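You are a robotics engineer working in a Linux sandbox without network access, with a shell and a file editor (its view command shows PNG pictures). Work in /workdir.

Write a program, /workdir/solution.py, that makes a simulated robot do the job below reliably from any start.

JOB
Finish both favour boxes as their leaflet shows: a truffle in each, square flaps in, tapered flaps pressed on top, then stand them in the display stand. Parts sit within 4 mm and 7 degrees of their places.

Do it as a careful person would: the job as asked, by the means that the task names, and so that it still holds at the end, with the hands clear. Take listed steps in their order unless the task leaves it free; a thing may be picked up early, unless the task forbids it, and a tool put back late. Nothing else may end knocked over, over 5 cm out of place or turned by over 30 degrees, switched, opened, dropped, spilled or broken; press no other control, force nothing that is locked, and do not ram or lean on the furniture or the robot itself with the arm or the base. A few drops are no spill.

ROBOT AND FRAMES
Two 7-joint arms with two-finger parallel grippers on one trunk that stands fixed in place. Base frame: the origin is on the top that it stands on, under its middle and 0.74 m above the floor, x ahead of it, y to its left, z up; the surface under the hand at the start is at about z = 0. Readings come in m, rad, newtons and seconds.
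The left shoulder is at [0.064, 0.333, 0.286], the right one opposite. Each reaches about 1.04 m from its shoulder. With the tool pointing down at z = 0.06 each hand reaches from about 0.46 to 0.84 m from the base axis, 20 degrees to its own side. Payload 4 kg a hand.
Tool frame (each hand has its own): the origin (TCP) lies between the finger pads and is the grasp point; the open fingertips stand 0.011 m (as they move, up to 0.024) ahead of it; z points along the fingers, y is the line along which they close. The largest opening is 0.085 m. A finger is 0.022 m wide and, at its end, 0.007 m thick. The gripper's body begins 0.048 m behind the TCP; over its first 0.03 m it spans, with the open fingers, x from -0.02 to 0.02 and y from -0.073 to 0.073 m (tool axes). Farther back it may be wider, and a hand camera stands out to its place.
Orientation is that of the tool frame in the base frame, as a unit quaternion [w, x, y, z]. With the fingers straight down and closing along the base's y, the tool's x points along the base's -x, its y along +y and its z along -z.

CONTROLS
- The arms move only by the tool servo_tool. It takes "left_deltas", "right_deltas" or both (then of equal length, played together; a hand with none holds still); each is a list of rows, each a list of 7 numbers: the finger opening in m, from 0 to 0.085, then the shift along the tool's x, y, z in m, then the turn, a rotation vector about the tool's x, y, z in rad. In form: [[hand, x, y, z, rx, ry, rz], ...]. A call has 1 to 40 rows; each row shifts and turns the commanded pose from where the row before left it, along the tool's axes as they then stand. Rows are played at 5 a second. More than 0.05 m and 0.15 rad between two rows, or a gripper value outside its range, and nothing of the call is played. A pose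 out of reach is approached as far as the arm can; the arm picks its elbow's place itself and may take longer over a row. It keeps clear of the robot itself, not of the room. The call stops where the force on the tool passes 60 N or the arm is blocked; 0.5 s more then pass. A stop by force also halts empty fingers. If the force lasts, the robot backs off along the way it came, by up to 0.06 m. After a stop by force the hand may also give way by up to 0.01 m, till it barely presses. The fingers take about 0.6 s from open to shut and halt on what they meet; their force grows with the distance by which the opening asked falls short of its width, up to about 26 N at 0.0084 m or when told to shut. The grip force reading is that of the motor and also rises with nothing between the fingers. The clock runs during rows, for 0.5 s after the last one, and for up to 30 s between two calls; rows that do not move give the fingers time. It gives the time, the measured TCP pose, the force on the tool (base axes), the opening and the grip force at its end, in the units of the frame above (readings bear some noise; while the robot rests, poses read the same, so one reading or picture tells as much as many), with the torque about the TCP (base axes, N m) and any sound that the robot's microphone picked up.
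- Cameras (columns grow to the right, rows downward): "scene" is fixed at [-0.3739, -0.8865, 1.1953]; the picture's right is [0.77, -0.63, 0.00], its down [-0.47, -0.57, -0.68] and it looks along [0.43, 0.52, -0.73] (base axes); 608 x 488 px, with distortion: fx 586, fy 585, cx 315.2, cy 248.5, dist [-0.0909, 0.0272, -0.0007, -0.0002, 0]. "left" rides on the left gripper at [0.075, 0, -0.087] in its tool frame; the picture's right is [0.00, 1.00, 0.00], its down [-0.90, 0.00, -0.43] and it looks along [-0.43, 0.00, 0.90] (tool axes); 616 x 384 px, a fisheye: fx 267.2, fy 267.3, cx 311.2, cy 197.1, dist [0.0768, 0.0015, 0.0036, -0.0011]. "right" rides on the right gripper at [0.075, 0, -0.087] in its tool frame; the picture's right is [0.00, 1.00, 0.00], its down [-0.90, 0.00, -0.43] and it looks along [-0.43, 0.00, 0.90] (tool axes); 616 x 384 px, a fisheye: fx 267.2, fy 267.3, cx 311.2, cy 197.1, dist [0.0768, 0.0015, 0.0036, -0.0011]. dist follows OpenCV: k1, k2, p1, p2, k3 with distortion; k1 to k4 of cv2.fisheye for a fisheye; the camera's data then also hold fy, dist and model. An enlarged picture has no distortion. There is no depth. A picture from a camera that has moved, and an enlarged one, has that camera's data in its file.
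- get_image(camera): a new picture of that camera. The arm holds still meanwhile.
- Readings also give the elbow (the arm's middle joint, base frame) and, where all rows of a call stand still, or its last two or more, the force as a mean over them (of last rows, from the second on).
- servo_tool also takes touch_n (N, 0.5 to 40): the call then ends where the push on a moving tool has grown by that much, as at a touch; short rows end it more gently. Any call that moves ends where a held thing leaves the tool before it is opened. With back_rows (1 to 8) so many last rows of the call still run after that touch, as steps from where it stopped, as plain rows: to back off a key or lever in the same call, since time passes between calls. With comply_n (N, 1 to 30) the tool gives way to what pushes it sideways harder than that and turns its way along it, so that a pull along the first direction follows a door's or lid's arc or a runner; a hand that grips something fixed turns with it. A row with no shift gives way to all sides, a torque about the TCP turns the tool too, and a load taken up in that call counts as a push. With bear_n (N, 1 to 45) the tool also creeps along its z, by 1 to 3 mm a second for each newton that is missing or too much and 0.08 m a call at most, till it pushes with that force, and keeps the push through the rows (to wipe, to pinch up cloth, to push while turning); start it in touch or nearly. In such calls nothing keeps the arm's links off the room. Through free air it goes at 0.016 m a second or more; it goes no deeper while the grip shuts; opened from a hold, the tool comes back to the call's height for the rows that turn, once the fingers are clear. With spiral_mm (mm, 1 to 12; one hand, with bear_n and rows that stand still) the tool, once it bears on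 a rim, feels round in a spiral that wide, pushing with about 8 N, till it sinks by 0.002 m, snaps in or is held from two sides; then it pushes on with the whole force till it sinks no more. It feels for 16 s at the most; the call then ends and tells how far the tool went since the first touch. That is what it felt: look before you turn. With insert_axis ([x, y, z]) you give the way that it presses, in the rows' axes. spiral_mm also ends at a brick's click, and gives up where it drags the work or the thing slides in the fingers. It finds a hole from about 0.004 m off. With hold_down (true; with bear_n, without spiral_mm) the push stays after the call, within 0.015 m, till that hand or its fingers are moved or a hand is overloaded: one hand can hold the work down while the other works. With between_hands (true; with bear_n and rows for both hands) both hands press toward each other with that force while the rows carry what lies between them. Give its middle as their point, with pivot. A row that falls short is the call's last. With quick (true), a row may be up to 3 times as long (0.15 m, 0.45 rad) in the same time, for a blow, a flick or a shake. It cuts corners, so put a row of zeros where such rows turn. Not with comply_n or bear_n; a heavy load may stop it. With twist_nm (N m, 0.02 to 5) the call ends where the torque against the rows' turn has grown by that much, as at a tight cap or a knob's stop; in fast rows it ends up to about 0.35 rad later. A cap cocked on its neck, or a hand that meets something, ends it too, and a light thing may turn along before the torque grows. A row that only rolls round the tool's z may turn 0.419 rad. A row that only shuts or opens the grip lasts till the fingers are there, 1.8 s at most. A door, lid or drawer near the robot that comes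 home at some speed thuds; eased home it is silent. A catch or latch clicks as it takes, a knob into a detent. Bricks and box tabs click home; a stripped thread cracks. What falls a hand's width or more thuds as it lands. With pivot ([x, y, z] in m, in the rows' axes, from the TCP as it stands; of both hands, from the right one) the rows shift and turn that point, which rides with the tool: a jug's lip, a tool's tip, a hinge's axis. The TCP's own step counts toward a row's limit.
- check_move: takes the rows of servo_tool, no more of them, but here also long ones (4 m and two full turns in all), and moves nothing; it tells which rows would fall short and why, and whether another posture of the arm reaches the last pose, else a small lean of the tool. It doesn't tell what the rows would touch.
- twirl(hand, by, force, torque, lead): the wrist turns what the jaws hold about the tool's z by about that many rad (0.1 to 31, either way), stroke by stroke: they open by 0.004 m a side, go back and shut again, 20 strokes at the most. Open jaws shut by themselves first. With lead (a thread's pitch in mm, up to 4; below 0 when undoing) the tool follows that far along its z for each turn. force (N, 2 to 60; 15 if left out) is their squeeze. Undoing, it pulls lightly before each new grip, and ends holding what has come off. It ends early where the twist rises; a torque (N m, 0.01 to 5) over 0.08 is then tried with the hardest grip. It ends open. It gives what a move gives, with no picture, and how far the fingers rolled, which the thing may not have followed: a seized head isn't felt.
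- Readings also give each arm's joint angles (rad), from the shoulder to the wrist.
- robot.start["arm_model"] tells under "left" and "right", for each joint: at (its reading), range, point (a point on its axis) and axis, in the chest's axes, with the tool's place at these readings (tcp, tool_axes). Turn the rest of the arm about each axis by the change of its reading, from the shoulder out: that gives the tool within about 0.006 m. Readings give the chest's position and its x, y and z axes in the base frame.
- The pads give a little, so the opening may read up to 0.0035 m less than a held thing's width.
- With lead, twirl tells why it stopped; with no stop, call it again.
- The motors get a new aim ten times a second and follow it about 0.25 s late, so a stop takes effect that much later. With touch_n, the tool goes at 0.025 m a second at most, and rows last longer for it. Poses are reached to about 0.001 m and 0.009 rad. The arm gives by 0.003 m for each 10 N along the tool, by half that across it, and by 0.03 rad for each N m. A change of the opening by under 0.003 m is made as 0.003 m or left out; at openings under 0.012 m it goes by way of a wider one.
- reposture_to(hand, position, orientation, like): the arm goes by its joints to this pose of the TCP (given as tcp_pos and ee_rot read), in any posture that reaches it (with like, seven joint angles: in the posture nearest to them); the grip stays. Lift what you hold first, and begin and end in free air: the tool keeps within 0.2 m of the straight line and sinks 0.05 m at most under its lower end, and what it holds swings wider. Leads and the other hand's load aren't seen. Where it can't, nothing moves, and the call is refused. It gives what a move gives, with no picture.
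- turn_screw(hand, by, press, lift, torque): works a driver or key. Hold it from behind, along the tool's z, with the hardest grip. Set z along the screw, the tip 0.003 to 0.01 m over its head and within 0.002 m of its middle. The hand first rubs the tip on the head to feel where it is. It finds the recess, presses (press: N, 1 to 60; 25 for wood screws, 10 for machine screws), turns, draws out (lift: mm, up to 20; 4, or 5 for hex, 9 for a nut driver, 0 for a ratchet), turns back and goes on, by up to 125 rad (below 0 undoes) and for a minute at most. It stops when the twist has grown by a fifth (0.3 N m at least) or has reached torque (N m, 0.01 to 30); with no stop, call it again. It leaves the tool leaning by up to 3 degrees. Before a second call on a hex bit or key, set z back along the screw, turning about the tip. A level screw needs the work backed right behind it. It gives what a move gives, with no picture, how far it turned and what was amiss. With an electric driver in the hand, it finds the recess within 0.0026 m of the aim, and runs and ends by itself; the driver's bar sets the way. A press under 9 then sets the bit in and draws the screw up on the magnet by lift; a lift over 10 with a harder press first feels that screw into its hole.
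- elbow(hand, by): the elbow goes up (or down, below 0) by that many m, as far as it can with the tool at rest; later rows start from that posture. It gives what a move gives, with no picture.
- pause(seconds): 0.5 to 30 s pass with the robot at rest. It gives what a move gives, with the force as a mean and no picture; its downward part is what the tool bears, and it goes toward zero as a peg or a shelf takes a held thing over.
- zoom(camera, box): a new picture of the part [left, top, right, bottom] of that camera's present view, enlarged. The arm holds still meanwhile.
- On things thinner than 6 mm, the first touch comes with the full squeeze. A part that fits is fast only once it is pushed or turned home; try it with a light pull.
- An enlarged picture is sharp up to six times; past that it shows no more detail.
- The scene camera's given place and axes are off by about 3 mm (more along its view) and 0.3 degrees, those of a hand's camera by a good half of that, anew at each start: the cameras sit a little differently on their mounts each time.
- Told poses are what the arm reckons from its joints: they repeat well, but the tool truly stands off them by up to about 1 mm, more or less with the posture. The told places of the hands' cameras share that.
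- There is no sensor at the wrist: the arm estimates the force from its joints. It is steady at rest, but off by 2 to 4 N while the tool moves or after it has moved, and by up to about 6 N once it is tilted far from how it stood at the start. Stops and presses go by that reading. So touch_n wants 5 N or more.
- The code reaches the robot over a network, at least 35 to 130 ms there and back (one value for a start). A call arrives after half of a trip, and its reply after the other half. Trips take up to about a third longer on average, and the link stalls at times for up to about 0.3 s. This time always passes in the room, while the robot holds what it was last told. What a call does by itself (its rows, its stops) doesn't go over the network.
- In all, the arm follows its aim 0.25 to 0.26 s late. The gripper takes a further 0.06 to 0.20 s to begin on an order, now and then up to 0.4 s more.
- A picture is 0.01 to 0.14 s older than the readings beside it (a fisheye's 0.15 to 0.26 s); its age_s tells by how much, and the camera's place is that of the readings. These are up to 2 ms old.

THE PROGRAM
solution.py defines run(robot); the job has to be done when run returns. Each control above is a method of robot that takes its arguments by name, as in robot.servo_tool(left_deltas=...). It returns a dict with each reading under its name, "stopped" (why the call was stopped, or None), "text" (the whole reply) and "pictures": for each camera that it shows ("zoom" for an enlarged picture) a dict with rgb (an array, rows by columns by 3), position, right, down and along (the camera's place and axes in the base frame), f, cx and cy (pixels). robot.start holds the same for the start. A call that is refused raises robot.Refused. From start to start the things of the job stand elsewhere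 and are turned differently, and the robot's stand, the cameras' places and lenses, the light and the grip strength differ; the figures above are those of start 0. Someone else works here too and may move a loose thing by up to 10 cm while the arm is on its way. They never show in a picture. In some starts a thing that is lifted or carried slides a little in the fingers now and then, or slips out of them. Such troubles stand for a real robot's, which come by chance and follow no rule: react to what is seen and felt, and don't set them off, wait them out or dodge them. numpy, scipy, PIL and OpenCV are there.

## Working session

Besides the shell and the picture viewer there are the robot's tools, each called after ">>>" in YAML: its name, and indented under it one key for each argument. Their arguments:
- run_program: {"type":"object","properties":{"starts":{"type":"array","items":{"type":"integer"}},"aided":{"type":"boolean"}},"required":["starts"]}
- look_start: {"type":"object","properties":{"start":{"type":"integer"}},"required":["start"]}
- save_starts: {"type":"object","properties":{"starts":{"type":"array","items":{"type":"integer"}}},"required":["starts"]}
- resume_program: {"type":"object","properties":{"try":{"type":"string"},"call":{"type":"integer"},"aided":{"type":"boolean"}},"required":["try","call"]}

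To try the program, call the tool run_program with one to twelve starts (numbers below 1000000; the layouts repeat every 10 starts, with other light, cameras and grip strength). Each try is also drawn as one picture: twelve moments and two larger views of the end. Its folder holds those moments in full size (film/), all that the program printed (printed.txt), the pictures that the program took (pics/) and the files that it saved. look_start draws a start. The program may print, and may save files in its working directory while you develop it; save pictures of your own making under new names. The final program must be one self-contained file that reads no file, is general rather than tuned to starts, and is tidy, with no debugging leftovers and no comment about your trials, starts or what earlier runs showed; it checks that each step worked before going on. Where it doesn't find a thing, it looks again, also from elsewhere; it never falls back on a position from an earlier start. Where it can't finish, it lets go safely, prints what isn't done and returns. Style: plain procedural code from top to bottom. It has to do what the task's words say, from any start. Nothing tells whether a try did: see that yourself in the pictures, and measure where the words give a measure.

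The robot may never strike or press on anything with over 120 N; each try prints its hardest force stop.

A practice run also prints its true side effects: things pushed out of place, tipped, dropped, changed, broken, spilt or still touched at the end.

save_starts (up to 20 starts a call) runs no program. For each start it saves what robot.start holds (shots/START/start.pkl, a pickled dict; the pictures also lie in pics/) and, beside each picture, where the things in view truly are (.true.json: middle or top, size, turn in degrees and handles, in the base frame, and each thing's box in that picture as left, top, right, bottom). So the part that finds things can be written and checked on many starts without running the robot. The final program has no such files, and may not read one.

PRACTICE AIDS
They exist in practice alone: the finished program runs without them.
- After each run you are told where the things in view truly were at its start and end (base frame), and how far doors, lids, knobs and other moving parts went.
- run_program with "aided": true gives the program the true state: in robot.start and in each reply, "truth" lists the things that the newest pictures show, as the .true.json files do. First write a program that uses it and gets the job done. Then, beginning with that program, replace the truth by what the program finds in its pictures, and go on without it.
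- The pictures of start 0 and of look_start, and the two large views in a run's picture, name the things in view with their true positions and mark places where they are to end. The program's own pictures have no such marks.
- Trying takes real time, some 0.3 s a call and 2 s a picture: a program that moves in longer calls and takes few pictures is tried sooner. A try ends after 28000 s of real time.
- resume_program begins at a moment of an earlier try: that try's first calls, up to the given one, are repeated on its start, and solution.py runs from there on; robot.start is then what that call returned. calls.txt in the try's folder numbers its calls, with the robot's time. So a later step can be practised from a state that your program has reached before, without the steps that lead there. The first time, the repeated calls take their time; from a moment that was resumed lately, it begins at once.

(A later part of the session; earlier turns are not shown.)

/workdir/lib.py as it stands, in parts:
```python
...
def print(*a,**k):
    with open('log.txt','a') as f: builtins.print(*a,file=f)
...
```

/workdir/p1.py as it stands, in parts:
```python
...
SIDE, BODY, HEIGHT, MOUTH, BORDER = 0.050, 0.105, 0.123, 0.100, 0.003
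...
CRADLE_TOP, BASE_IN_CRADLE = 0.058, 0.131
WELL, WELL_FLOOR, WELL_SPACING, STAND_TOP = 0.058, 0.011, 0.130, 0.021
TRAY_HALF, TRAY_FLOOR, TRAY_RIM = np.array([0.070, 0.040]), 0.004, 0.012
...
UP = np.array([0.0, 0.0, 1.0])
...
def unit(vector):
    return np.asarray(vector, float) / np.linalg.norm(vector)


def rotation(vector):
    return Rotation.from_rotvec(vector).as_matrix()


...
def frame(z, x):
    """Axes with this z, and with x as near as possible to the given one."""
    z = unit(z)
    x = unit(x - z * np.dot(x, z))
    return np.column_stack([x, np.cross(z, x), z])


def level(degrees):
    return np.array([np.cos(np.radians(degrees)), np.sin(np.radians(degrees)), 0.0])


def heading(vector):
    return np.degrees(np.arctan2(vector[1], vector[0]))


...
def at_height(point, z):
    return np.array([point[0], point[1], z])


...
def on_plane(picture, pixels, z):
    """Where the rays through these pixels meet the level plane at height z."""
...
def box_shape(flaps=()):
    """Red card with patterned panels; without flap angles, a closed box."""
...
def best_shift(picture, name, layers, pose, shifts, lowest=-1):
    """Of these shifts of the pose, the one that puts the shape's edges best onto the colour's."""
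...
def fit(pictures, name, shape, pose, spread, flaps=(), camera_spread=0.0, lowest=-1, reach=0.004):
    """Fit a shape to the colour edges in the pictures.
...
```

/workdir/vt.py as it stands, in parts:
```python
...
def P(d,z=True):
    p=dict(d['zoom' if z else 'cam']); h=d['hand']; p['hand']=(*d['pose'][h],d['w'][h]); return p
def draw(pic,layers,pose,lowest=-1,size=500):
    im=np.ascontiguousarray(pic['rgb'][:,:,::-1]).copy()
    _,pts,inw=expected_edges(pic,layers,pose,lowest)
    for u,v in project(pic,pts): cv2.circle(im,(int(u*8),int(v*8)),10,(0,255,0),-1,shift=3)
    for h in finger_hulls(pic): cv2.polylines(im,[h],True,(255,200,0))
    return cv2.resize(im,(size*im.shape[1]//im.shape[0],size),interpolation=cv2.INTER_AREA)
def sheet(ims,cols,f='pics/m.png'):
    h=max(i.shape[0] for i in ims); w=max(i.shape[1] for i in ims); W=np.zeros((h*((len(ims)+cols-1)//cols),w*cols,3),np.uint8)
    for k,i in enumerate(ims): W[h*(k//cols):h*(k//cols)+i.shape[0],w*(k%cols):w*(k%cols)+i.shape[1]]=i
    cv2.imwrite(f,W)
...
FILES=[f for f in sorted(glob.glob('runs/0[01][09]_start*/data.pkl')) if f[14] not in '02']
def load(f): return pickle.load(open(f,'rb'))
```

```bash
cd /workdir; ls runs; ls shots/0 shots/0/pics; cat shots/0/pics/*scene*.true.json | head -150
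```

```text
002_start1
003_start1
004_start1
005_start1
006_start1
007_start1
008_start1
009_start3
010_start0
010_start1
010_start2
010_start4
010_start5
010_start6
010_start7
010_start8
010_start9
011_start0
shots/0:
pics
start.pkl

shots/0/pics:
000_left.json
000_left.png
000_left.true.json
000_right.json
000_right.png
000_right.true.json
000_scene.json
000_scene.png
000_scene.true.json
{"time_s": 0.0, "things": [{"name": "display stand", "centre": [0.209, -0.188, 0.011], "size": [0.27, 0.11, 0.021], "yaw": -84.0, "tilt": 0, "foot_top_z": [0.0, 0.021], "box": [268, 258, 374, 346]}, {"name": "favour box", "centre": [0.11, 0.181, 0.07], "size": [0.1, 0.071, 0.123], "yaw": -87.0, "tilt": 179, "foot_top_z": [0.007, 0.132], "box": [192, 198, 218, 241]}, {"name": "wrapped truffle", "centre": [0.079, -0.161, 0.015], "size": [0.025, 0.024, 0.022], "yaw": -96.0, "tilt": 0, "foot_top_z": [0.004, 0.026], "box": [268, 313, 278, 324]}, {"name": "favour box", "centre": [0.116, 0.051, 0.07], "size": [0.1, 0.071, 0.123], "yaw": -87.0, "tilt": 179, "foot_top_z": [0.007, 0.132], "box": [221, 224, 247, 267]}, {"name": "wrapped truffle", "centre": [0.041, -0.249, 0.015], "size": [0.025, 0.024, 0.022], "yaw": 18.0, "tilt": 0, "foot_top_z": [0.004, 0.026], "box": [276, 344, 287, 356]}, {"name": "folded cream t-shirt", "centre": [0.312, -0.655, 0.031], "size": [0.189, 0.229, 0.021], "yaw": -89.0, "tilt": 0, "foot_top_z": [0.018, 0.043], "box": [430, 352, 546, 460]}, {"name": "folded cream t-shirt", "centre": [0.315, -0.651, 0.01], "size": [0.189, 0.229, 0.021], "yaw": -91.0, "tilt": 0, "foot_top_z": [-0.002, 0.022], "box": [427, 373, 542, 459]}, {"name": "favour box leaflet", "centre": [0.412, 0.061, 0.133], "size": [0.42, 0.193, 0.265], "yaw": -89.0, "tilt": 0, "foot_top_z": [0.0, 0.265],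 "box": [250, 100, 394, 261]}, {"name": "second favour box back square flap", "centre": [0.135, 0.035, 0.143], "handles": [[0.134, 0.036, 0.15]], "moves": "turns", "axis": [-0.67, -0.74, 0.02], "pivot": [0.135, 0.034, 0.13], "now": 6.0, "shut_open": [90.0, 6.0], "box": [239, 219, 243, 237]}, {"name": "second favour box back tapered flap", "centre": [0.136, 0.072, 0.143], "handles": [[0.138, 0.073, 0.15]], "moves": "turns", "axis": [0.74, -0.68, -0.02], "pivot": [0.134, 0.069, 0.131], "now": -15.0, "shut_open": [90.0, -15.0], "box": [224, 216, 243, 225]}, {"name": "second favour box front tapered flap", "centre": [0.098, 0.03, 0.144], "handles": [[0.097, 0.029, 0.151]], "moves": "turns", "axis": [-0.74, 0.68, 0.02], "pivot": [0.1, 0.033, 0.132], "now": -16.0, "shut_open": [90.0, -16.0], "box": [221, 233, 241, 239]}, {"name": "second favour box front square flap", "centre": [0.1, 0.067, 0.144], "handles": [[0.101, 0.066, 0.151]], "moves": "turns", "axis": [0.67, 0.74, -0.02], "pivot": [0.099, 0.068, 0.131], "now": 5.0, "shut_open": [90.0, 5.0], "box": [221, 219, 224, 234]}, {"name": "first favour box back square flap", "centre": [0.129, 0.165, 0.143], "handles": [[0.128, 0.166, 0.15]], "moves": "turns", "axis": [-0.67, -0.74, 0.02], "pivot": [0.129, 0.164, 0.13], "now": 6.0, "shut_open": [90.0, 6.0], "box": [209, 193, 214, 211]}, {"name": "first favour box front tapered flap", "centre": [0.093, 0.16, 0.144], "handles": [[0.091, 0.159, 0.151]], "moves": "turns", "axis": [-0.74, 0.68, 0.02], "pivot": [0.095, 0.162, 0.132], "now": -16.0, "shut_open": [90.0, -16.0], "box": [192, 206, 211, 212]}, {"name": "first favour box back tapered flap", "centre": [0.131, 0.202, 0.143], "handles": [[0.132, 0.203, 0.15]], "moves": "turns", "axis": [0.74, -0.68, -0.02], "pivot": [0.128, 0.199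, 0.131], "now": -15.0, "shut_open": [90.0, -15.0], "box": [196, 190, 214, 199]}, {"name": "first favour box front square flap", "centre": [0.094, 0.197, 0.144], "handles": [[0.095, 0.196, 0.151]], "moves": "turns", "axis": [0.67, 0.74, -0.02], "pivot": [0.093, 0.197, 0.131], "now": 5.0, "shut_open": [90.0, 5.0], "box": [192, 192, 196, 206]}]}
```

View /workdir/start0/pics/000_scene.png

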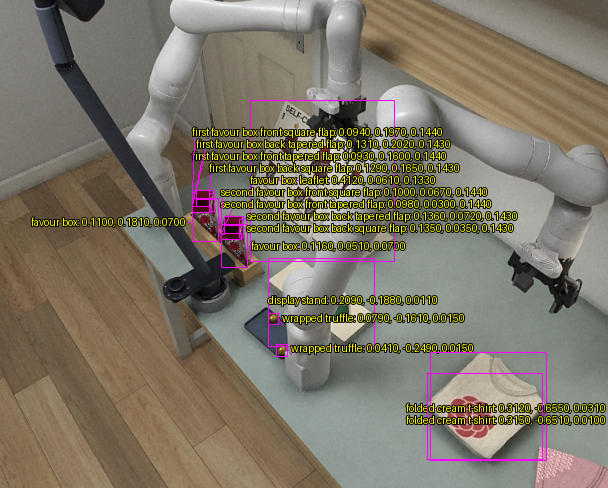

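```bash
cd /workdir && cat > t5.py <<'E'
from vt import *
D=load(FILES[2]); ims=[]
for tag in('over','stand','well','well2','placed','offered','held2','given','held'):
    d=[d for d in D if d['tag']==tag][0]
    p=P(d,'zoom' in d); im=p['rgb'][:,:,::-1]; ims.append(cv2.resize(im,(600,600*im.shape[0]//im.shape[1])))
sheet(ims,3)
E
python3 t5.py
```

```text
(no output)
```

View /workdir/pics/m.png

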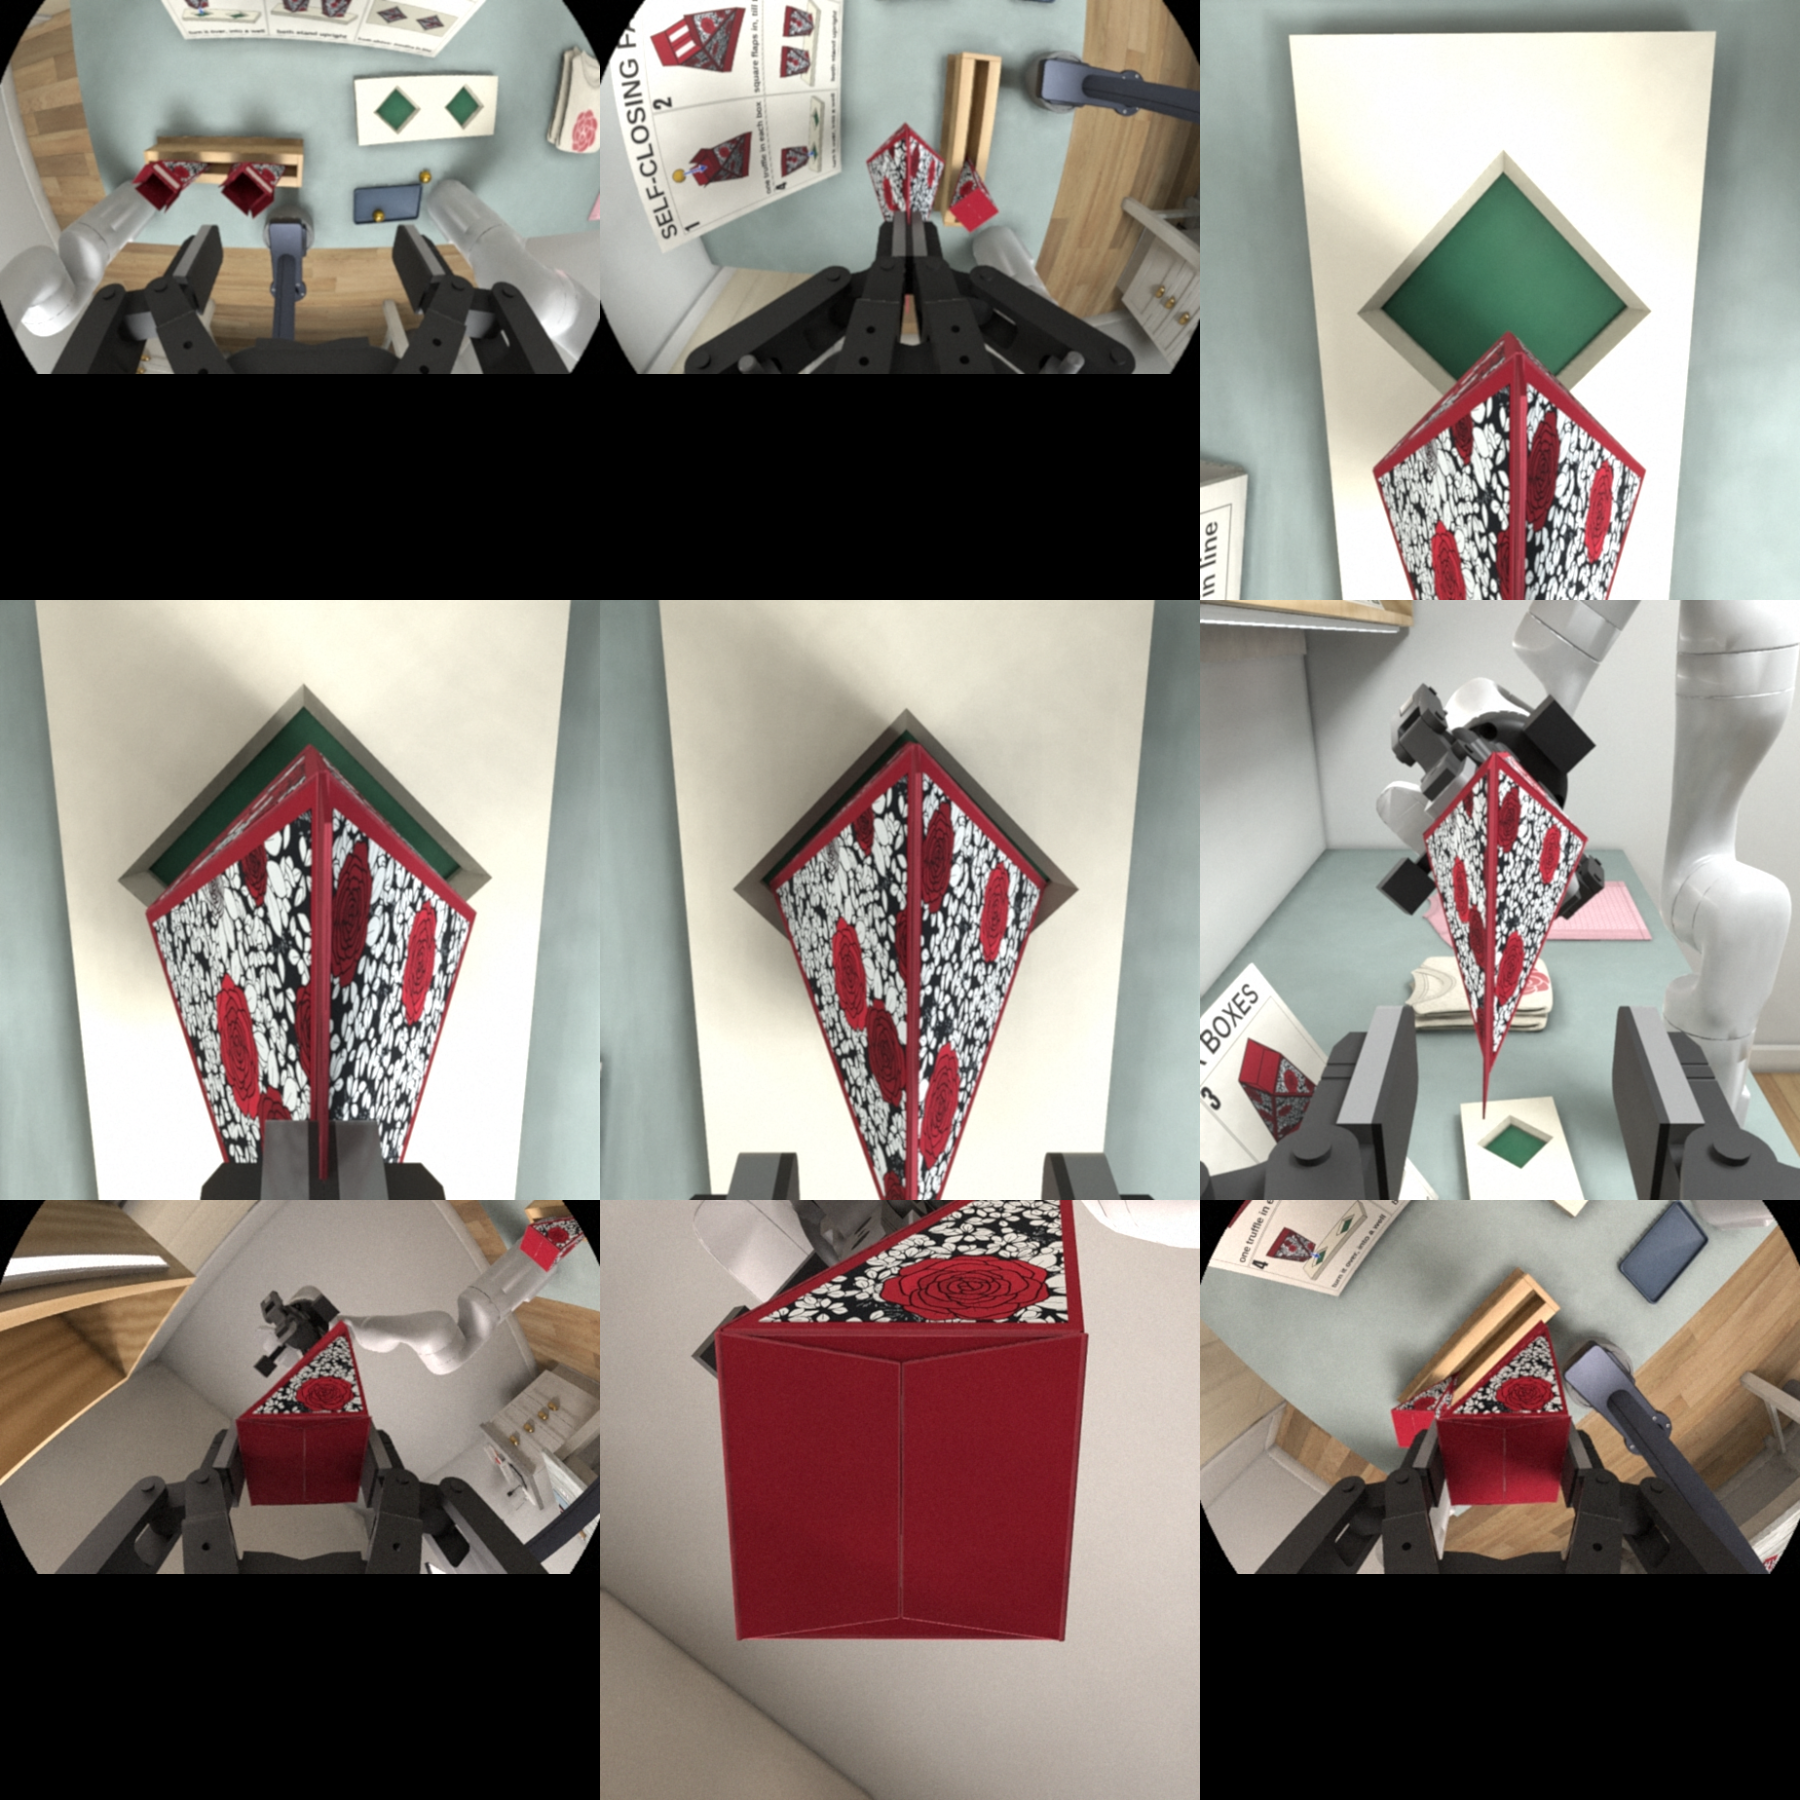

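```bash
cd /workdir && cat > t5.py <<'E'
from vt import *
D=load(FILES[2]); 
d=[d for d in D if d['tag']=='well'][0]; p=P(d); s=616/600
st=d['K']['display stand'][0]; print(st)
for name,z,px in(('floor',0.011,[(303,171),(183,310),(427,310)]),('rim',0.021,[(303,150),(158,311),(451,311)]),('corner',0.021,[(89,35),(516,31)])):
    Q=on_plane(p,np.array(px)*s,z)*1000; print(name,Q, np.linalg.norm(Q[-1]-Q[-2]),np.linalg.norm(Q[-1]-Q[-2])/2**.5,(Q[-1]+Q[-2])/2)
for f in FILES:
  D=load(f)
  for d in [d for d in D if d['tag']=='well']:
    st=d['K']['display stand'][0]; c=at_height(st['centre'],0)
    out=[]
    for W in(0.050,0.051,0.052,0.053,0.054):
        p1.WELL=W
        sh=lambda _=(): [[(np.array([level(a) for a in(0,90,180,270)])*W/2**.5+[x,0,0.011],1) for x in(-.065,.065)]]
        pose,m,f_,_=fit([P(d)],'green',sh,(c,frame(UP,level(st['yaw']))),[.01,.01,0,0,0,.1]); out.append((round(m,2),((pose[0]-c)*1000).round(1)[:2].tolist()))
    print(f[5:15],out)
E
python3 t5.py
```

```text
{'name': 'display stand', 'centre': [0.247, -0.251, 0.011], 'size': [0.27, 0.11, 0.021], 'yaw': -83.0, 'tilt': 0, 'foot_top_z': [0.0, 0.021]}
floor [[ 259.  -352.8   11. ]
 [ 290.2 -311.    11. ]
 [ 217.7 -319.6   11. ]] 72.95522860136107 51.587136867037174 [ 254.  -315.3   11. ]
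rim [[ 259.7 -358.2   21. ]
 [ 296.2 -311.7   21. ]
 [ 212.4 -321.5   21. ]] 84.46363827980606 59.72481139133852 [ 254.3 -316.6   21. ]
corner [[ 317.  -378.1   21. ]
 [ 209.  -391.7   21. ]] 108.8538351963806 76.9712850255236 [ 263.  -384.9   21. ]
009_start3 [(np.float64(0.48), [0.9, -2.0]), (np.float64(0.49), [1.0, -1.3]), (np.float64(0.76), [1.1, -0.7]), (np.float64(0.48), [1.2, 0.1]), (np.float64(0.46), [1.3, 0.8])]
009_start3 [(np.float64(0.5), [0.2, -2.1]), (np.float64(0.5), [0.3, -1.4]), (np.float64(0.79), [0.4, -0.7]), (np.float64(0.5), [0.6, -0.0]), (np.float64(0.48), [0.6, 0.7])]
010_start1 [(np.float64(0.39), [-0.4, -1.2]), (np.float64(0.47), [-1.9, -2.3]), (np.float64(0.76), [-2.0, -1.5]), (np.float64(0.69), [-2.0, -0.9]), (np.float64(0.47), [-2.1, -0.2])]
010_start1 [(np.float64(0.41), [-0.4, -1.0]), (np.float64(0.5), [-2.0, -2.1]), (np.float64(0.8), [-2.1, -1.3]), (np.float64(0.74), [-2.1, -0.8]), (np.float64(0.5), [-2.2, -0.0])]
010_start4 [(np.float64(0.48), [-0.5, -1.8]), (np.float64(0.76), [-0.6, -1.1]), (np.float64(0.76), [-0.7, -0.5]), (np.float64(0.48), [-0.8, 0.3]), (np.float64(0.46), [-0.9, 1.0])]
010_start4 [(np.float64(0.5), [-0.9, -1.7]), (np.float64(0.81), [-1.0, -1.0]), (np.float64(0.8), [-1.0, -0.4]), (np.float64(0.5), [-1.1, 0.4]), (np.float64(0.48), [-1.2, 1.1])]
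010_start5 [(np.float64(0.37), [-0.0, -1.4]), (np.float64(0.46), [1.6, -2.4]), (np.float64(0.72), [1.6, -1.7]), (np.float64(0.72), [1.6, -1.1]), (np.float64(0.46), [1.6, -0.3])]
010_start5 [(np.float64(0.39), [-0.2, -1.4]), (np.float64(0.5), [1.4, -2.4]), (np.float64(0.77), [1.4, -1.6]), (np.float64(0.56), [1.5, -1.0]), (np.float64(0.5), [1.5, -0.3])]
010_start6 [(np.float64(0.47), [1.1, -2.0]), (np.float64(0.47), [1.2, -1.3]), (np.float64(0.75), [1.2, -0.7]), (np.float64(0.47), [1.3, 0.1]), (np.float64(0.45), [1.3, 0.8])]
010_start6 [(np.float64(0.5), [1.5, -1.7]), (np.float64(0.51), [1.5, -1.0]), (np.float64(0.78), [1.6, -0.4]), (np.float64(0.5), [1.6, 0.4]), (np.float64(0.48), [1.7, 1.1])]
010_start7 [(np.float64(0.47), [-0.5, -2.5]), (np.float64(0.47), [-0.5, -1.7]), (np.float64(0.74), [-0.5, -1.0]), (np.float64(0.47), [-0.6, -0.4]), (np.float64(0.47), [-0.6, 0.4])]
010_start7 [(np.float64(0.5), [-0.4, -2.1]), (np.float64(0.5), [-0.4, -1.4]), (np.float64(0.77), [-0.5, -0.6]), (np.float64(0.5), [-0.4, 0.0]), (np.float64(0.5), [-0.4, 0.8])]
010_start8 [(np.float64(0.48), [-0.9, -1.1]), (np.float64(0.48), [-0.8, -0.4]), (np.float64(0.75), [-0.8, 0.4]), (np.float64(0.76), [-0.7, 0.9]), (np.float64(0.48), [-0.7, 1.7])]
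010_start8 [(np.float64(0.5), [-0.1, -0.5]), (np.float64(0.5), [-0.1, 0.2]), (np.float64(0.74), [-0.0, 1.0]), (np.float64(0.76), [0.0, 1.5]), (np.float64(0.5), [0.1, 2.3])]
010_start9 [(np.float64(0.39), [0.8, 0.4]), (np.float64(0.48), [-1.0, -0.6]), (np.float64(0.76), [-1.0, 0.1]), (np.float64(0.76), [-1.0, 0.7]), (np.float64(0.48), [-0.9, 1.5])]
010_start9 [(np.float64(0.5), [-1.3, -1.5]), (np.float64(0.5), [-1.3, -0.8]), (np.float64(0.79), [-1.2, -0.0]), (np.float64(0.79), [-1.2, 0.5]), (np.float64(0.5), [-1.2, 1.4])]
```

```bash
cd /workdir && sed -i 's/^WELL, WELL_FLOOR, WELL_SPACING, STAND_TOP = 0.058/WELL, WELL_FLOOR, WELL_SPACING, STAND_TOP = 0.052/' p1.py && cat > t5.py <<'E'
from vt import *
np.set_printoptions(precision=2)
for k in range(20):
    s=pickle.load(open(f'shots/{k}/start.pkl','rb'))
    o=[]
    for h in('left','right'):
        q=s[h+'_ee_rot']; R=Rotation.from_quat([*q[1:],q[0]]).as_matrix()
        o+=[np.array(s[h+'_tcp_pos']),round(heading(R[:,0])),round(R[2,2],2),np.array(s[h+'_joint angles']).round(1)]
    print(k,*o,np.array(s['chest position']))
print(s.keys()); print(s['arm_model']['left']['range']); print({k:v for k,v in s['pictures']['left'].items() if k!='rgb'})
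E
python3 t5.py; cat > t6.py <<'E'
from vt import *
ims=[]
for f in FILES[:4]:
  D=load(f)
  for d in [d for d in D if d['tag']=='inside'][:2]+[d for d in D if d['tag']=='open'][1:3]:
    p=P(d,'zoom' in d); im=p['rgb'][:,:,::-1]; ims.append(cv2.resize(im,(330,330*im.shape[0]//im.shape[1]),interpolation=cv2.INTER_AREA))
sheet(ims,4)
E
python3 t6.py
```

```text
0 [ 0.37 -0.08  0.35] 180 -1.0 [ 0.9  0.5  0.   1.1 -0.   1.6  2.2] [ 0.42 -0.61  0.28] 180 -1.0 [-0.5  0.4  0.3  1.5 -0.1  1.3 -2.4] [-0.   -0.    0.29]
1 [ 0.38 -0.01  0.32] -180 -1.0 [ 0.8  0.4  0.   1.4 -0.   1.4  2.3] [ 0.4  -0.47  0.35] -180 -1.0 [ 0.5  0.2  1.1  1.6 -0.2  1.5 -2.5] [-0.    0.    0.29]
2 [ 0.38 -0.03  0.31] -180 -1.0 [ 0.8  0.4 -0.   1.3  0.   1.4  2.3] [ 0.38 -0.39  0.31] 180 -1.0 [-2.3 -0.7 -1.2  1.8 -0.7  1.7 -2. ] [0.   0.   0.29]
3 [ 0.37 -0.06  0.25] 180 -1.0 [ 1.   0.5  0.2  1.4 -0.1  1.3  2.3] [ 0.4  -0.53  0.33] 180 -1.0 [-0.2  0.2  0.5  1.6 -0.1  1.4 -2.5] [0.   0.   0.29]
4 [ 0.38 -0.02  0.29] 180 -1.0 [ 1.   0.4  0.2  1.4 -0.1  1.3  2.4] [ 0.39 -0.46  0.34] -180 -1.0 [ 0.2  0.1  0.6  1.6 -0.1  1.4 -2.7] [-0.    0.    0.29]
5 [ 0.38 -0.    0.34] 180 -1.0 [ 0.8  0.3  0.1  1.3 -0.   1.5  2.4] [ 0.36 -0.46  0.34] 180 -1.0 [-0.1  0.   0.4  1.7 -0.   1.4 -2.7] [0.   0.   0.29]
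6 [ 0.38 -0.02  0.29] -180 -1.0 [ 1.   0.4  0.2  1.4 -0.1  1.4  2.4] [ 0.42 -0.55  0.3 ] -180 -1.0 [-0.1  0.3  0.6  1.6 -0.2  1.3 -2.4] [ 0.   -0.    0.29]
7 [ 0.37 -0.07  0.35] -180 -1.0 [ 0.9  0.5  0.   1.1 -0.   1.6  2.2] [ 0.4  -0.6   0.35] 180 -1.0 [-0.4  0.3  0.4  1.4 -0.1  1.5 -2.3] [-0.   -0.    0.29]
8 [ 0.37 -0.05  0.25] 180 -1.0 [ 0.8  0.5 -0.1  1.4  0.1  1.2  2.2] [ 0.39 -0.49  0.31] 180 -1.0 [ 0.1  0.2  0.6  1.7 -0.1  1.3 -2.6] [ 0.   -0.    0.29]
9 [ 0.38 -0.03  0.24] 180 -1.0 [ 0.7  0.5 -0.2  1.5  0.1  1.2  2.2] [ 0.39 -0.53  0.3 ] -180 -1.0 [-0.1  0.2  0.5  1.7 -0.1  1.3 -2.5] [ 0.   -0.    0.29]
10 [ 0.37 -0.04  0.25] -180 -1.0 [ 0.7  0.5 -0.2  1.4  0.1  1.2  2.2] [ 0.37 -0.4   0.32] -180 -1.0 [-2.3 -0.7 -1.2  1.8 -0.6  1.7 -2. ] [-0.   -0.    0.29]
11 [0.38 0.02 0.32] -180 -1.0 [ 0.6  0.3 -0.3  1.4  0.1  1.4  2.3] [ 0.4  -0.42  0.3 ] -180 -1.0 [ 0.9  0.4  1.6  1.8 -0.4  1.4 -2.4] [0.   0.   0.29]
12 [ 0.37 -0.06  0.31] 180 -1.0 [ 0.9  0.5  0.   1.2 -0.   1.4  2.3] [ 0.41 -0.53  0.28] 180 -1.0 [-0.   0.3  0.6  1.7 -0.2  1.2 -2.4] [ 0.   -0.    0.29]
13 [ 0.37 -0.06  0.32] 180 -1.0 [ 0.9  0.5  0.   1.2 -0.   1.4  2.3] [ 0.41 -0.57  0.32] 180 -1.0 [-0.3  0.3  0.4  1.5 -0.1  1.4 -2.4] [-0.    0.    0.29]
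14 [ 0.37 -0.05  0.31] -180 -1.0 [ 1.   0.5  0.1  1.3 -0.1  1.4  2.3] [ 0.41 -0.46  0.31] -180 -1.0 [ 0.4  0.2  0.9  1.7 -0.2  1.3 -2.6] [-0.    0.    0.29]
15 [ 0.37 -0.03  0.31] 180 -1.0 [ 0.9  0.4 -0.   1.3  0.   1.4  2.3] [ 0.42 -0.47  0.28] -180 -1.0 [ 0.3  0.3  0.9  1.7 -0.2  1.2 -2.5] [-0.   -0.    0.29]
16 [ 0.37 -0.04  0.29] 180 -1.0 [ 1.   0.4  0.2  1.4 -0.1  1.4  2.3] [ 0.33 -0.48  0.25] -180 -1.0 [-0.1  0.1  0.4  2.  -0.   1.1 -2.6] [0.   0.   0.29]
17 [ 0.38 -0.01  0.32] -180 -1.0 [ 0.8  0.4  0.   1.4 -0.   1.4  2.3] [ 0.38 -0.49  0.35] -180 -1.0 [-0.   0.1  0.5  1.6 -0.   1.4 -2.6] [ 0.   -0.    0.29]
18 [ 0.37 -0.04  0.27] 180 -1.0 [ 1.   0.5  0.2  1.4 -0.1  1.3  2.3] [ 0.4  -0.48  0.26] -180 -1.0 [ 0.1  0.2  0.7  1.8 -0.2  1.1 -2.5] [-0.   -0.    0.29]
19 [ 0.37 -0.07  0.32] 180 -1.0 [ 0.9  0.5  0.   1.2 -0.   1.5  2.3] [ 0.39 -0.56  0.27] 180 -1.0 [-0.3  0.3  0.4  1.7 -0.1  1.2 -2.4] [-0.    0.    0.29]
dict_keys(['stopped', 'text', 't', 'left_tcp_pos', 'left_ee_rot', 'left_ft_force', 'left_moment', 'left_gripper_width', 'left_grasp_force', 'left_joint angles', 'left_elbow', 'right_tcp_pos', 'right_ee_rot', 'right_ft_force', 'right_moment', 'right_gripper_width', 'right_grasp_force', 'right_joint angles', 'right_elbow', 'chest position', 'chest axes', 'pictures', 'arm_model'])
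[[-3.05433, 3.05433], [-2.19911, 2.19911], [-3.05433, 3.05433], [0.03491, 2.53073], [-3.05433, 3.05433], [-2.04204, 2.04204], [-3.05433, 3.05433]]
{'position': array([ 0.3 , -0.07,  0.41]), 'right': array([-0.,  1.,  0.]), 'down': array([0.9 , 0.  , 0.43]), 'along': array([ 0.43,  0.  , -0.9 ]), 'f': 267.2, 'cx': 311.2, 'cy': 197.1, 'fy': 267.3, 'dist': array([ 0.08,  0.  ,  0.  , -0.  ]), 'model': 'fisheye', 'age_s': 0.257}
```

View /workdir/pics/m.png

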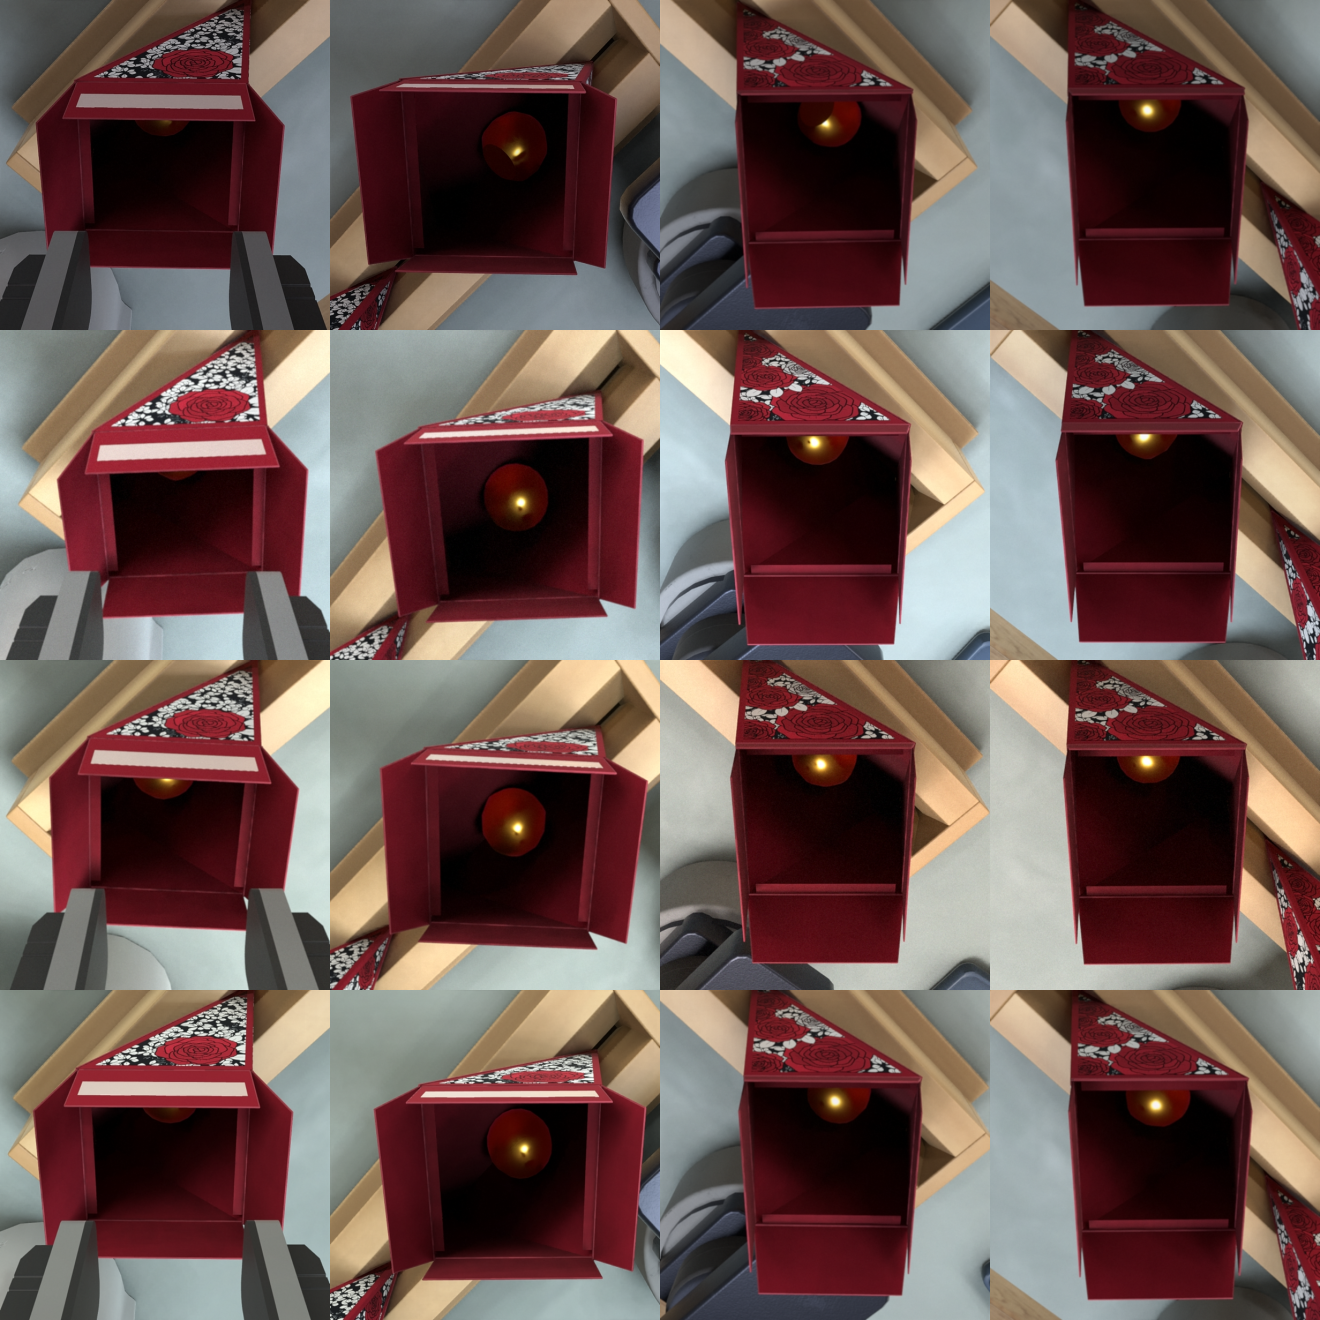

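```bash
cd /workdir && cat >> vt.py <<'E'
def truebox(K,near):
    out=[]
    for which in('first','second'):
        g=lambda n:np.array(K[f'{which} favour box {n} flap'][0]['pivot'])
        c=(g('front square')+g('back square')+g('front tapered')+g('back tapered'))/4
        ax=lambda n:np.array(K[f'{which} favour box {n} flap'][0]['axis'])
        a,b=ax('front square')-ax('back square'),ax('front tapered')-ax('back tapered')
        z=unit(np.cross(a,b)); ce=min([np.array(x['centre']) for x in K['favour box']],key=lambda p:np.linalg.norm(p-c))
        if z@(ce-c)<0: z=-z
        x=rotation(z*np.pi/4)@unit(g('front square')-g('back square'))
        out.append((c,frame(z,x)))
    return min(out,key=lambda o:np.linalg.norm(o[0]-near))
def err(pose,tr,R):
    x=pose[1][:,0]*np.sign(pose[1][:,0]@tr[1][:,0])
    return f"base {(pose[0]-tr[0])@R*1000} mouth {(pose[0]+pose[1][:,2]*HEIGHT-tr[0]-tr[1][:,2]*HEIGHT)@R*1000} roll {np.degrees(x@tr[1][:,1]):.1f}"
E
cat > t5.py <<'E'
from vt import *
ims=[]
for f in FILES:
  D=load(f)
  for i,d in enumerate(D):
    if d['tag']=='held2':
        p,R=d['pose']['right']; tr=truebox(d['K'],p); pic=P(d,False)
        pose=(p-R[:,2]*0.003,R@rotation([0,0,np.pi/4]))
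        sh=np.array([R@[x,0,z] for x in np.arange(-.012,.0121,.002) for z in np.arange(-.004,.02,.002)])
        s,sc=best_shift(pic,'red',box_shape(),pose,sh)
        pose,m,_,_=fit([pic],'red',box_shape,(pose[0]+s,pose[1]),[.005]*3+[.1]*3)
        print(f[5:15],'R',(tr[0]-p)@R*1000,s@R*1000,round(sc,2),round(m,2),err(pose,tr,R))
        o=D[i-1]; pic=P(o); pl,Rl=o['pose']['left']
        pose,m,_,_=fit([pic],'red',box_shape,pose,[.003]*3+[.02]*3)
        print('      L',round(m,2),err(pose,tr,Rl)); ims.append(draw(pic,box_shape(),pose,size=400))
    if d['tag'] in('well',):
        p,R=d['pose']['left']; tr=truebox(d['K'],p-[0,0,0.13]); pic=P(d)
        pose=(p+R[:,2]*0.131,frame(-R[:,2],R[:,0]))
        pose,m,_,_=fit([pic],'red',box_shape,pose,[.005]*3+[.05]*3)
        print('      W',(tr[0]-p)@R*1000,round(m,2),err(pose,tr,R)); ims.append(draw(pic,box_shape(),pose,size=400))
sheet(ims[:4]+ims[8:12],4)
E
python3 t5.py
```

```text
009_start3 R [-0.   0.2  2.4] [-2.  0.  6.] 0.4 0.75 base [-2.4 -0.4  2.5] mouth [ 0.8 -1.6  2.5] roll 2.3
      L 0.85 base [-1.5 -1.6  4.2] mouth [-0.1 -1.7  4.2] roll -0.5
      W [ -1.1  -0.3 130.6] 0.97 base [ 0.8 -1.7  2.4] mouth [ 2.9 -2.6  2.5] roll -0.1
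009_start3 R [ 0.4 -0.  -3.7] [-2.  0.  0.] 0.32 0.78 base [-1.8  0.5  1.4] mouth [-0.7 -3.5  1.5] roll 2.2
      L 0.79 base [-1.4 -1.5  2.8] mouth [ 0.5 -2.   2.8] roll -1.7
      W [ -0.1  -0.3 130.8] 0.95 base [ 0.7 -1.5  2.3] mouth [ 2.1 -2.1  2.4] roll 0.1
010_start1 R [ 1.  -0.3 -2.7] [-0. -0. -2.] 0.49 0.82 base [-1.7 -1.2 -1.7] mouth [-1.6 -1.5 -1.7] roll 0.9
      L 0.74 base [-0.9  2.4  2.6] mouth [0.8 2.1 2.6] roll -1.5
      W [ -2.9  -0.3 131.7] 0.91 base [1.  1.5 0.8] mouth [1.9 1.7 0.8] roll -0.2
010_start1 R [ 0.6 -0.2 -0.5] [-2.  0.  8.] 0.34 0.74 base [-2.  -0.2 -2. ] mouth [-2.3  0.4 -2. ] roll -1.8
      L 0.78 base [-1.5  1.9  4.7] mouth [-0.7  1.8  4.7] roll -1.3
      W [ -3.2  -0.2 132.1] 0.88 base [0.9 1.2 1.1] mouth [1.5 2.9 1.1] roll 0.7
010_start4 R [ 0.1  0.8 -3.2] [ 2. -0.  0.] 0.23 0.63 base [1.3 0.7 0.2] mouth [-3.3  3.4  0.3] roll -4.9
      L 0.82 base [-0.6  0.7  5. ] mouth [-0.4  1.6  5. ] roll -1.4
      W [ -1.    0.2 131.2] 0.92 base [-0.5  0.9  3.8] mouth [0.5 1.7 3.8] roll 1.1
010_start4 R [-0.7  0.   2.2] [-2. -0.  8.] 0.42 0.77 base [-0.3 -0.8 -0. ] mouth [ 1.1 -1.4 -0. ] roll 0.6
      L 0.74 base [-0.1  0.8  1.7] mouth [2.2 0.9 1.7] roll -0.5
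      W [ -2.8   0.1 130.9] 0.93 base [-0.2  1.   4.6] mouth [0.7 2.6 4.6] roll -0.8
010_start5 R [ 0.3  0.6 -4.1] [ 2.  0. -2.] 0.31 0.57 base [-0.2  2.3  1.6] mouth [-4.   4.7  1.6] roll -4.0
      L 0.39 base [ 0.5 -1.8 -1.6] mouth [-4.   2.9 -1.5] roll -2.3
      W [ -0.7   0.2 129.8] 0.97 base [ 1.6 -1.5  0.3] mouth [ 4.1 -0.4  0.3] roll 0.4
010_start5 R [-0.7 -1.  -3.9] [-2. -0. -4.] 0.18 0.79 base [-1.3  0.7  1.1] mouth [ 0.9 -1.5  1.2] roll 2.0
      L 0.75 base [-1.1 -2.  -0.5] mouth [ 0.6 -1.  -0.5] roll -1.6
      W [  0.2   0.5 131. ] 0.93 base [ 1.6 -1.7  0.2] mouth [ 3.9 -1.1  0.2] roll 1.0
010_start6 R [ 0.1 -0.  -2.7] [-0.  0.  4.] 0.25 0.67 base [-0.7  0.3  3.7] mouth [-3.1  1.3  3.8] roll -1.4
      L 0.86 base [-1.5 -0.6  7.3] mouth [-0.8  0.4  7.2] roll -0.4
      W [ -1.6   0.5 131.1] 0.96 base [ 0.5 -1.3  3.2] mouth [1.9 0.4 3.3] roll -0.2
010_start6 R [-0.4 -0.9 -3.2] [-2. -0.  4.] 0.33 0.77 base [-1.3 -1.9  3.7] mouth [ 1.9 -4.2  3.8] roll 4.1
      L 0.54 base [-2.1 -1.3  3.7] mouth [ 4.1 -3.   3.7] roll 0.6
      W [ -0.4   0.4 131.3] 0.95 base [ 0.7 -1.6  2.8] mouth [ 2.4 -0.9  2.9] roll 0.4
010_start7 R [-0.3  1.1 -3.3] [ 2.  0. -4.] 0.3 0.53 base [0.4 2.5 1.5] mouth [-3.9  5.4  1.6] roll -4.8
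      L 0.81 base [-0.8  0.5  3.7] mouth [-0.2  0.3  3.7] roll -0.5
      W [  0.3   0.7 131.8] 0.96 base [ 0.8 -0.2  0.8] mouth [ 3.  -0.1  0.8] roll -0.2
010_start7 R [ 0.1 -0.7 -3.4] [-10.  -0.   8.] 0.16 0.52 base [-7.2 -3.9  6.5] mouth [-0.6  1.1  6.2] roll 1.1
      L 0.75 base [ 0.1  1.8 -1.2] mouth [ 2.1  2.7 -1.2] roll -0.7
      W [  0.9  -0.1 131.6] 0.95 base [0.6 0.6 0.8] mouth [2.1 0.6 0.8] roll 1.3
010_start8 R [-0.4  0.3 -2.6] [-2. -0.  2.] 0.36 0.61 base [-2.4  1.2  3. ] mouth [-6.   3.3  3.1] roll -3.9
      L 0.88 base [-0.3  1.7  3.2] mouth [-0.1  1.5  3.2] roll -1.2
      W [ -0.5   0.4 131.8] 0.96 base [-0.5  0.9 -0.4] mouth [ 1.   1.6 -0.4] roll -0.3
010_start8 R [ 0.7 -0.4 -2. ] [-4.  0.  4.] 0.4 0.81 base [-4.3 -1.2  2.7] mouth [-1.1 -2.7  2.8] roll 1.4
      L 0.71 base [ 0.   2.6 -3.6] mouth [ 2.3  1.9 -3.6] roll -1.3
      W [  0.5   0.1 131.5] 0.92 base [-0.8  0.4  0.3] mouth [1.5 1.9 0.3] roll 0.2
010_start9 R [-0.5 -0.5 -3.2] [-0.  0. -4.] 0.5 0.76 base [-0.9  1.2 -0.5] mouth [-1.   0.9 -0.5] roll -0.1
      L 0.92 base [-1.5  1.6  1.5] mouth [0.2 1.3 1.5] roll 0.1
      W [ -1.1  -0.1 130.3] 0.94 base [ 0.5  0.8 -2. ] mouth [ 2.5  1.  -2. ] roll 0.3
010_start9 R [ 0.1  0.  -2.5] [0. 0. 0.] 0.41 0.66 base [-0.3  1.7 -0.7] mouth [-3.1  2.4 -0.6] roll -2.1
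      L 0.87 base [-1.8  2.1  2.3] mouth [-0.9  1.4  2.3] roll -0.7
      W [ -1.8  -0.5 131.4] 0.96 base [ 0.5  1.1 -1.8] mouth [ 2.9  1.2 -1.8] roll -0.0
```

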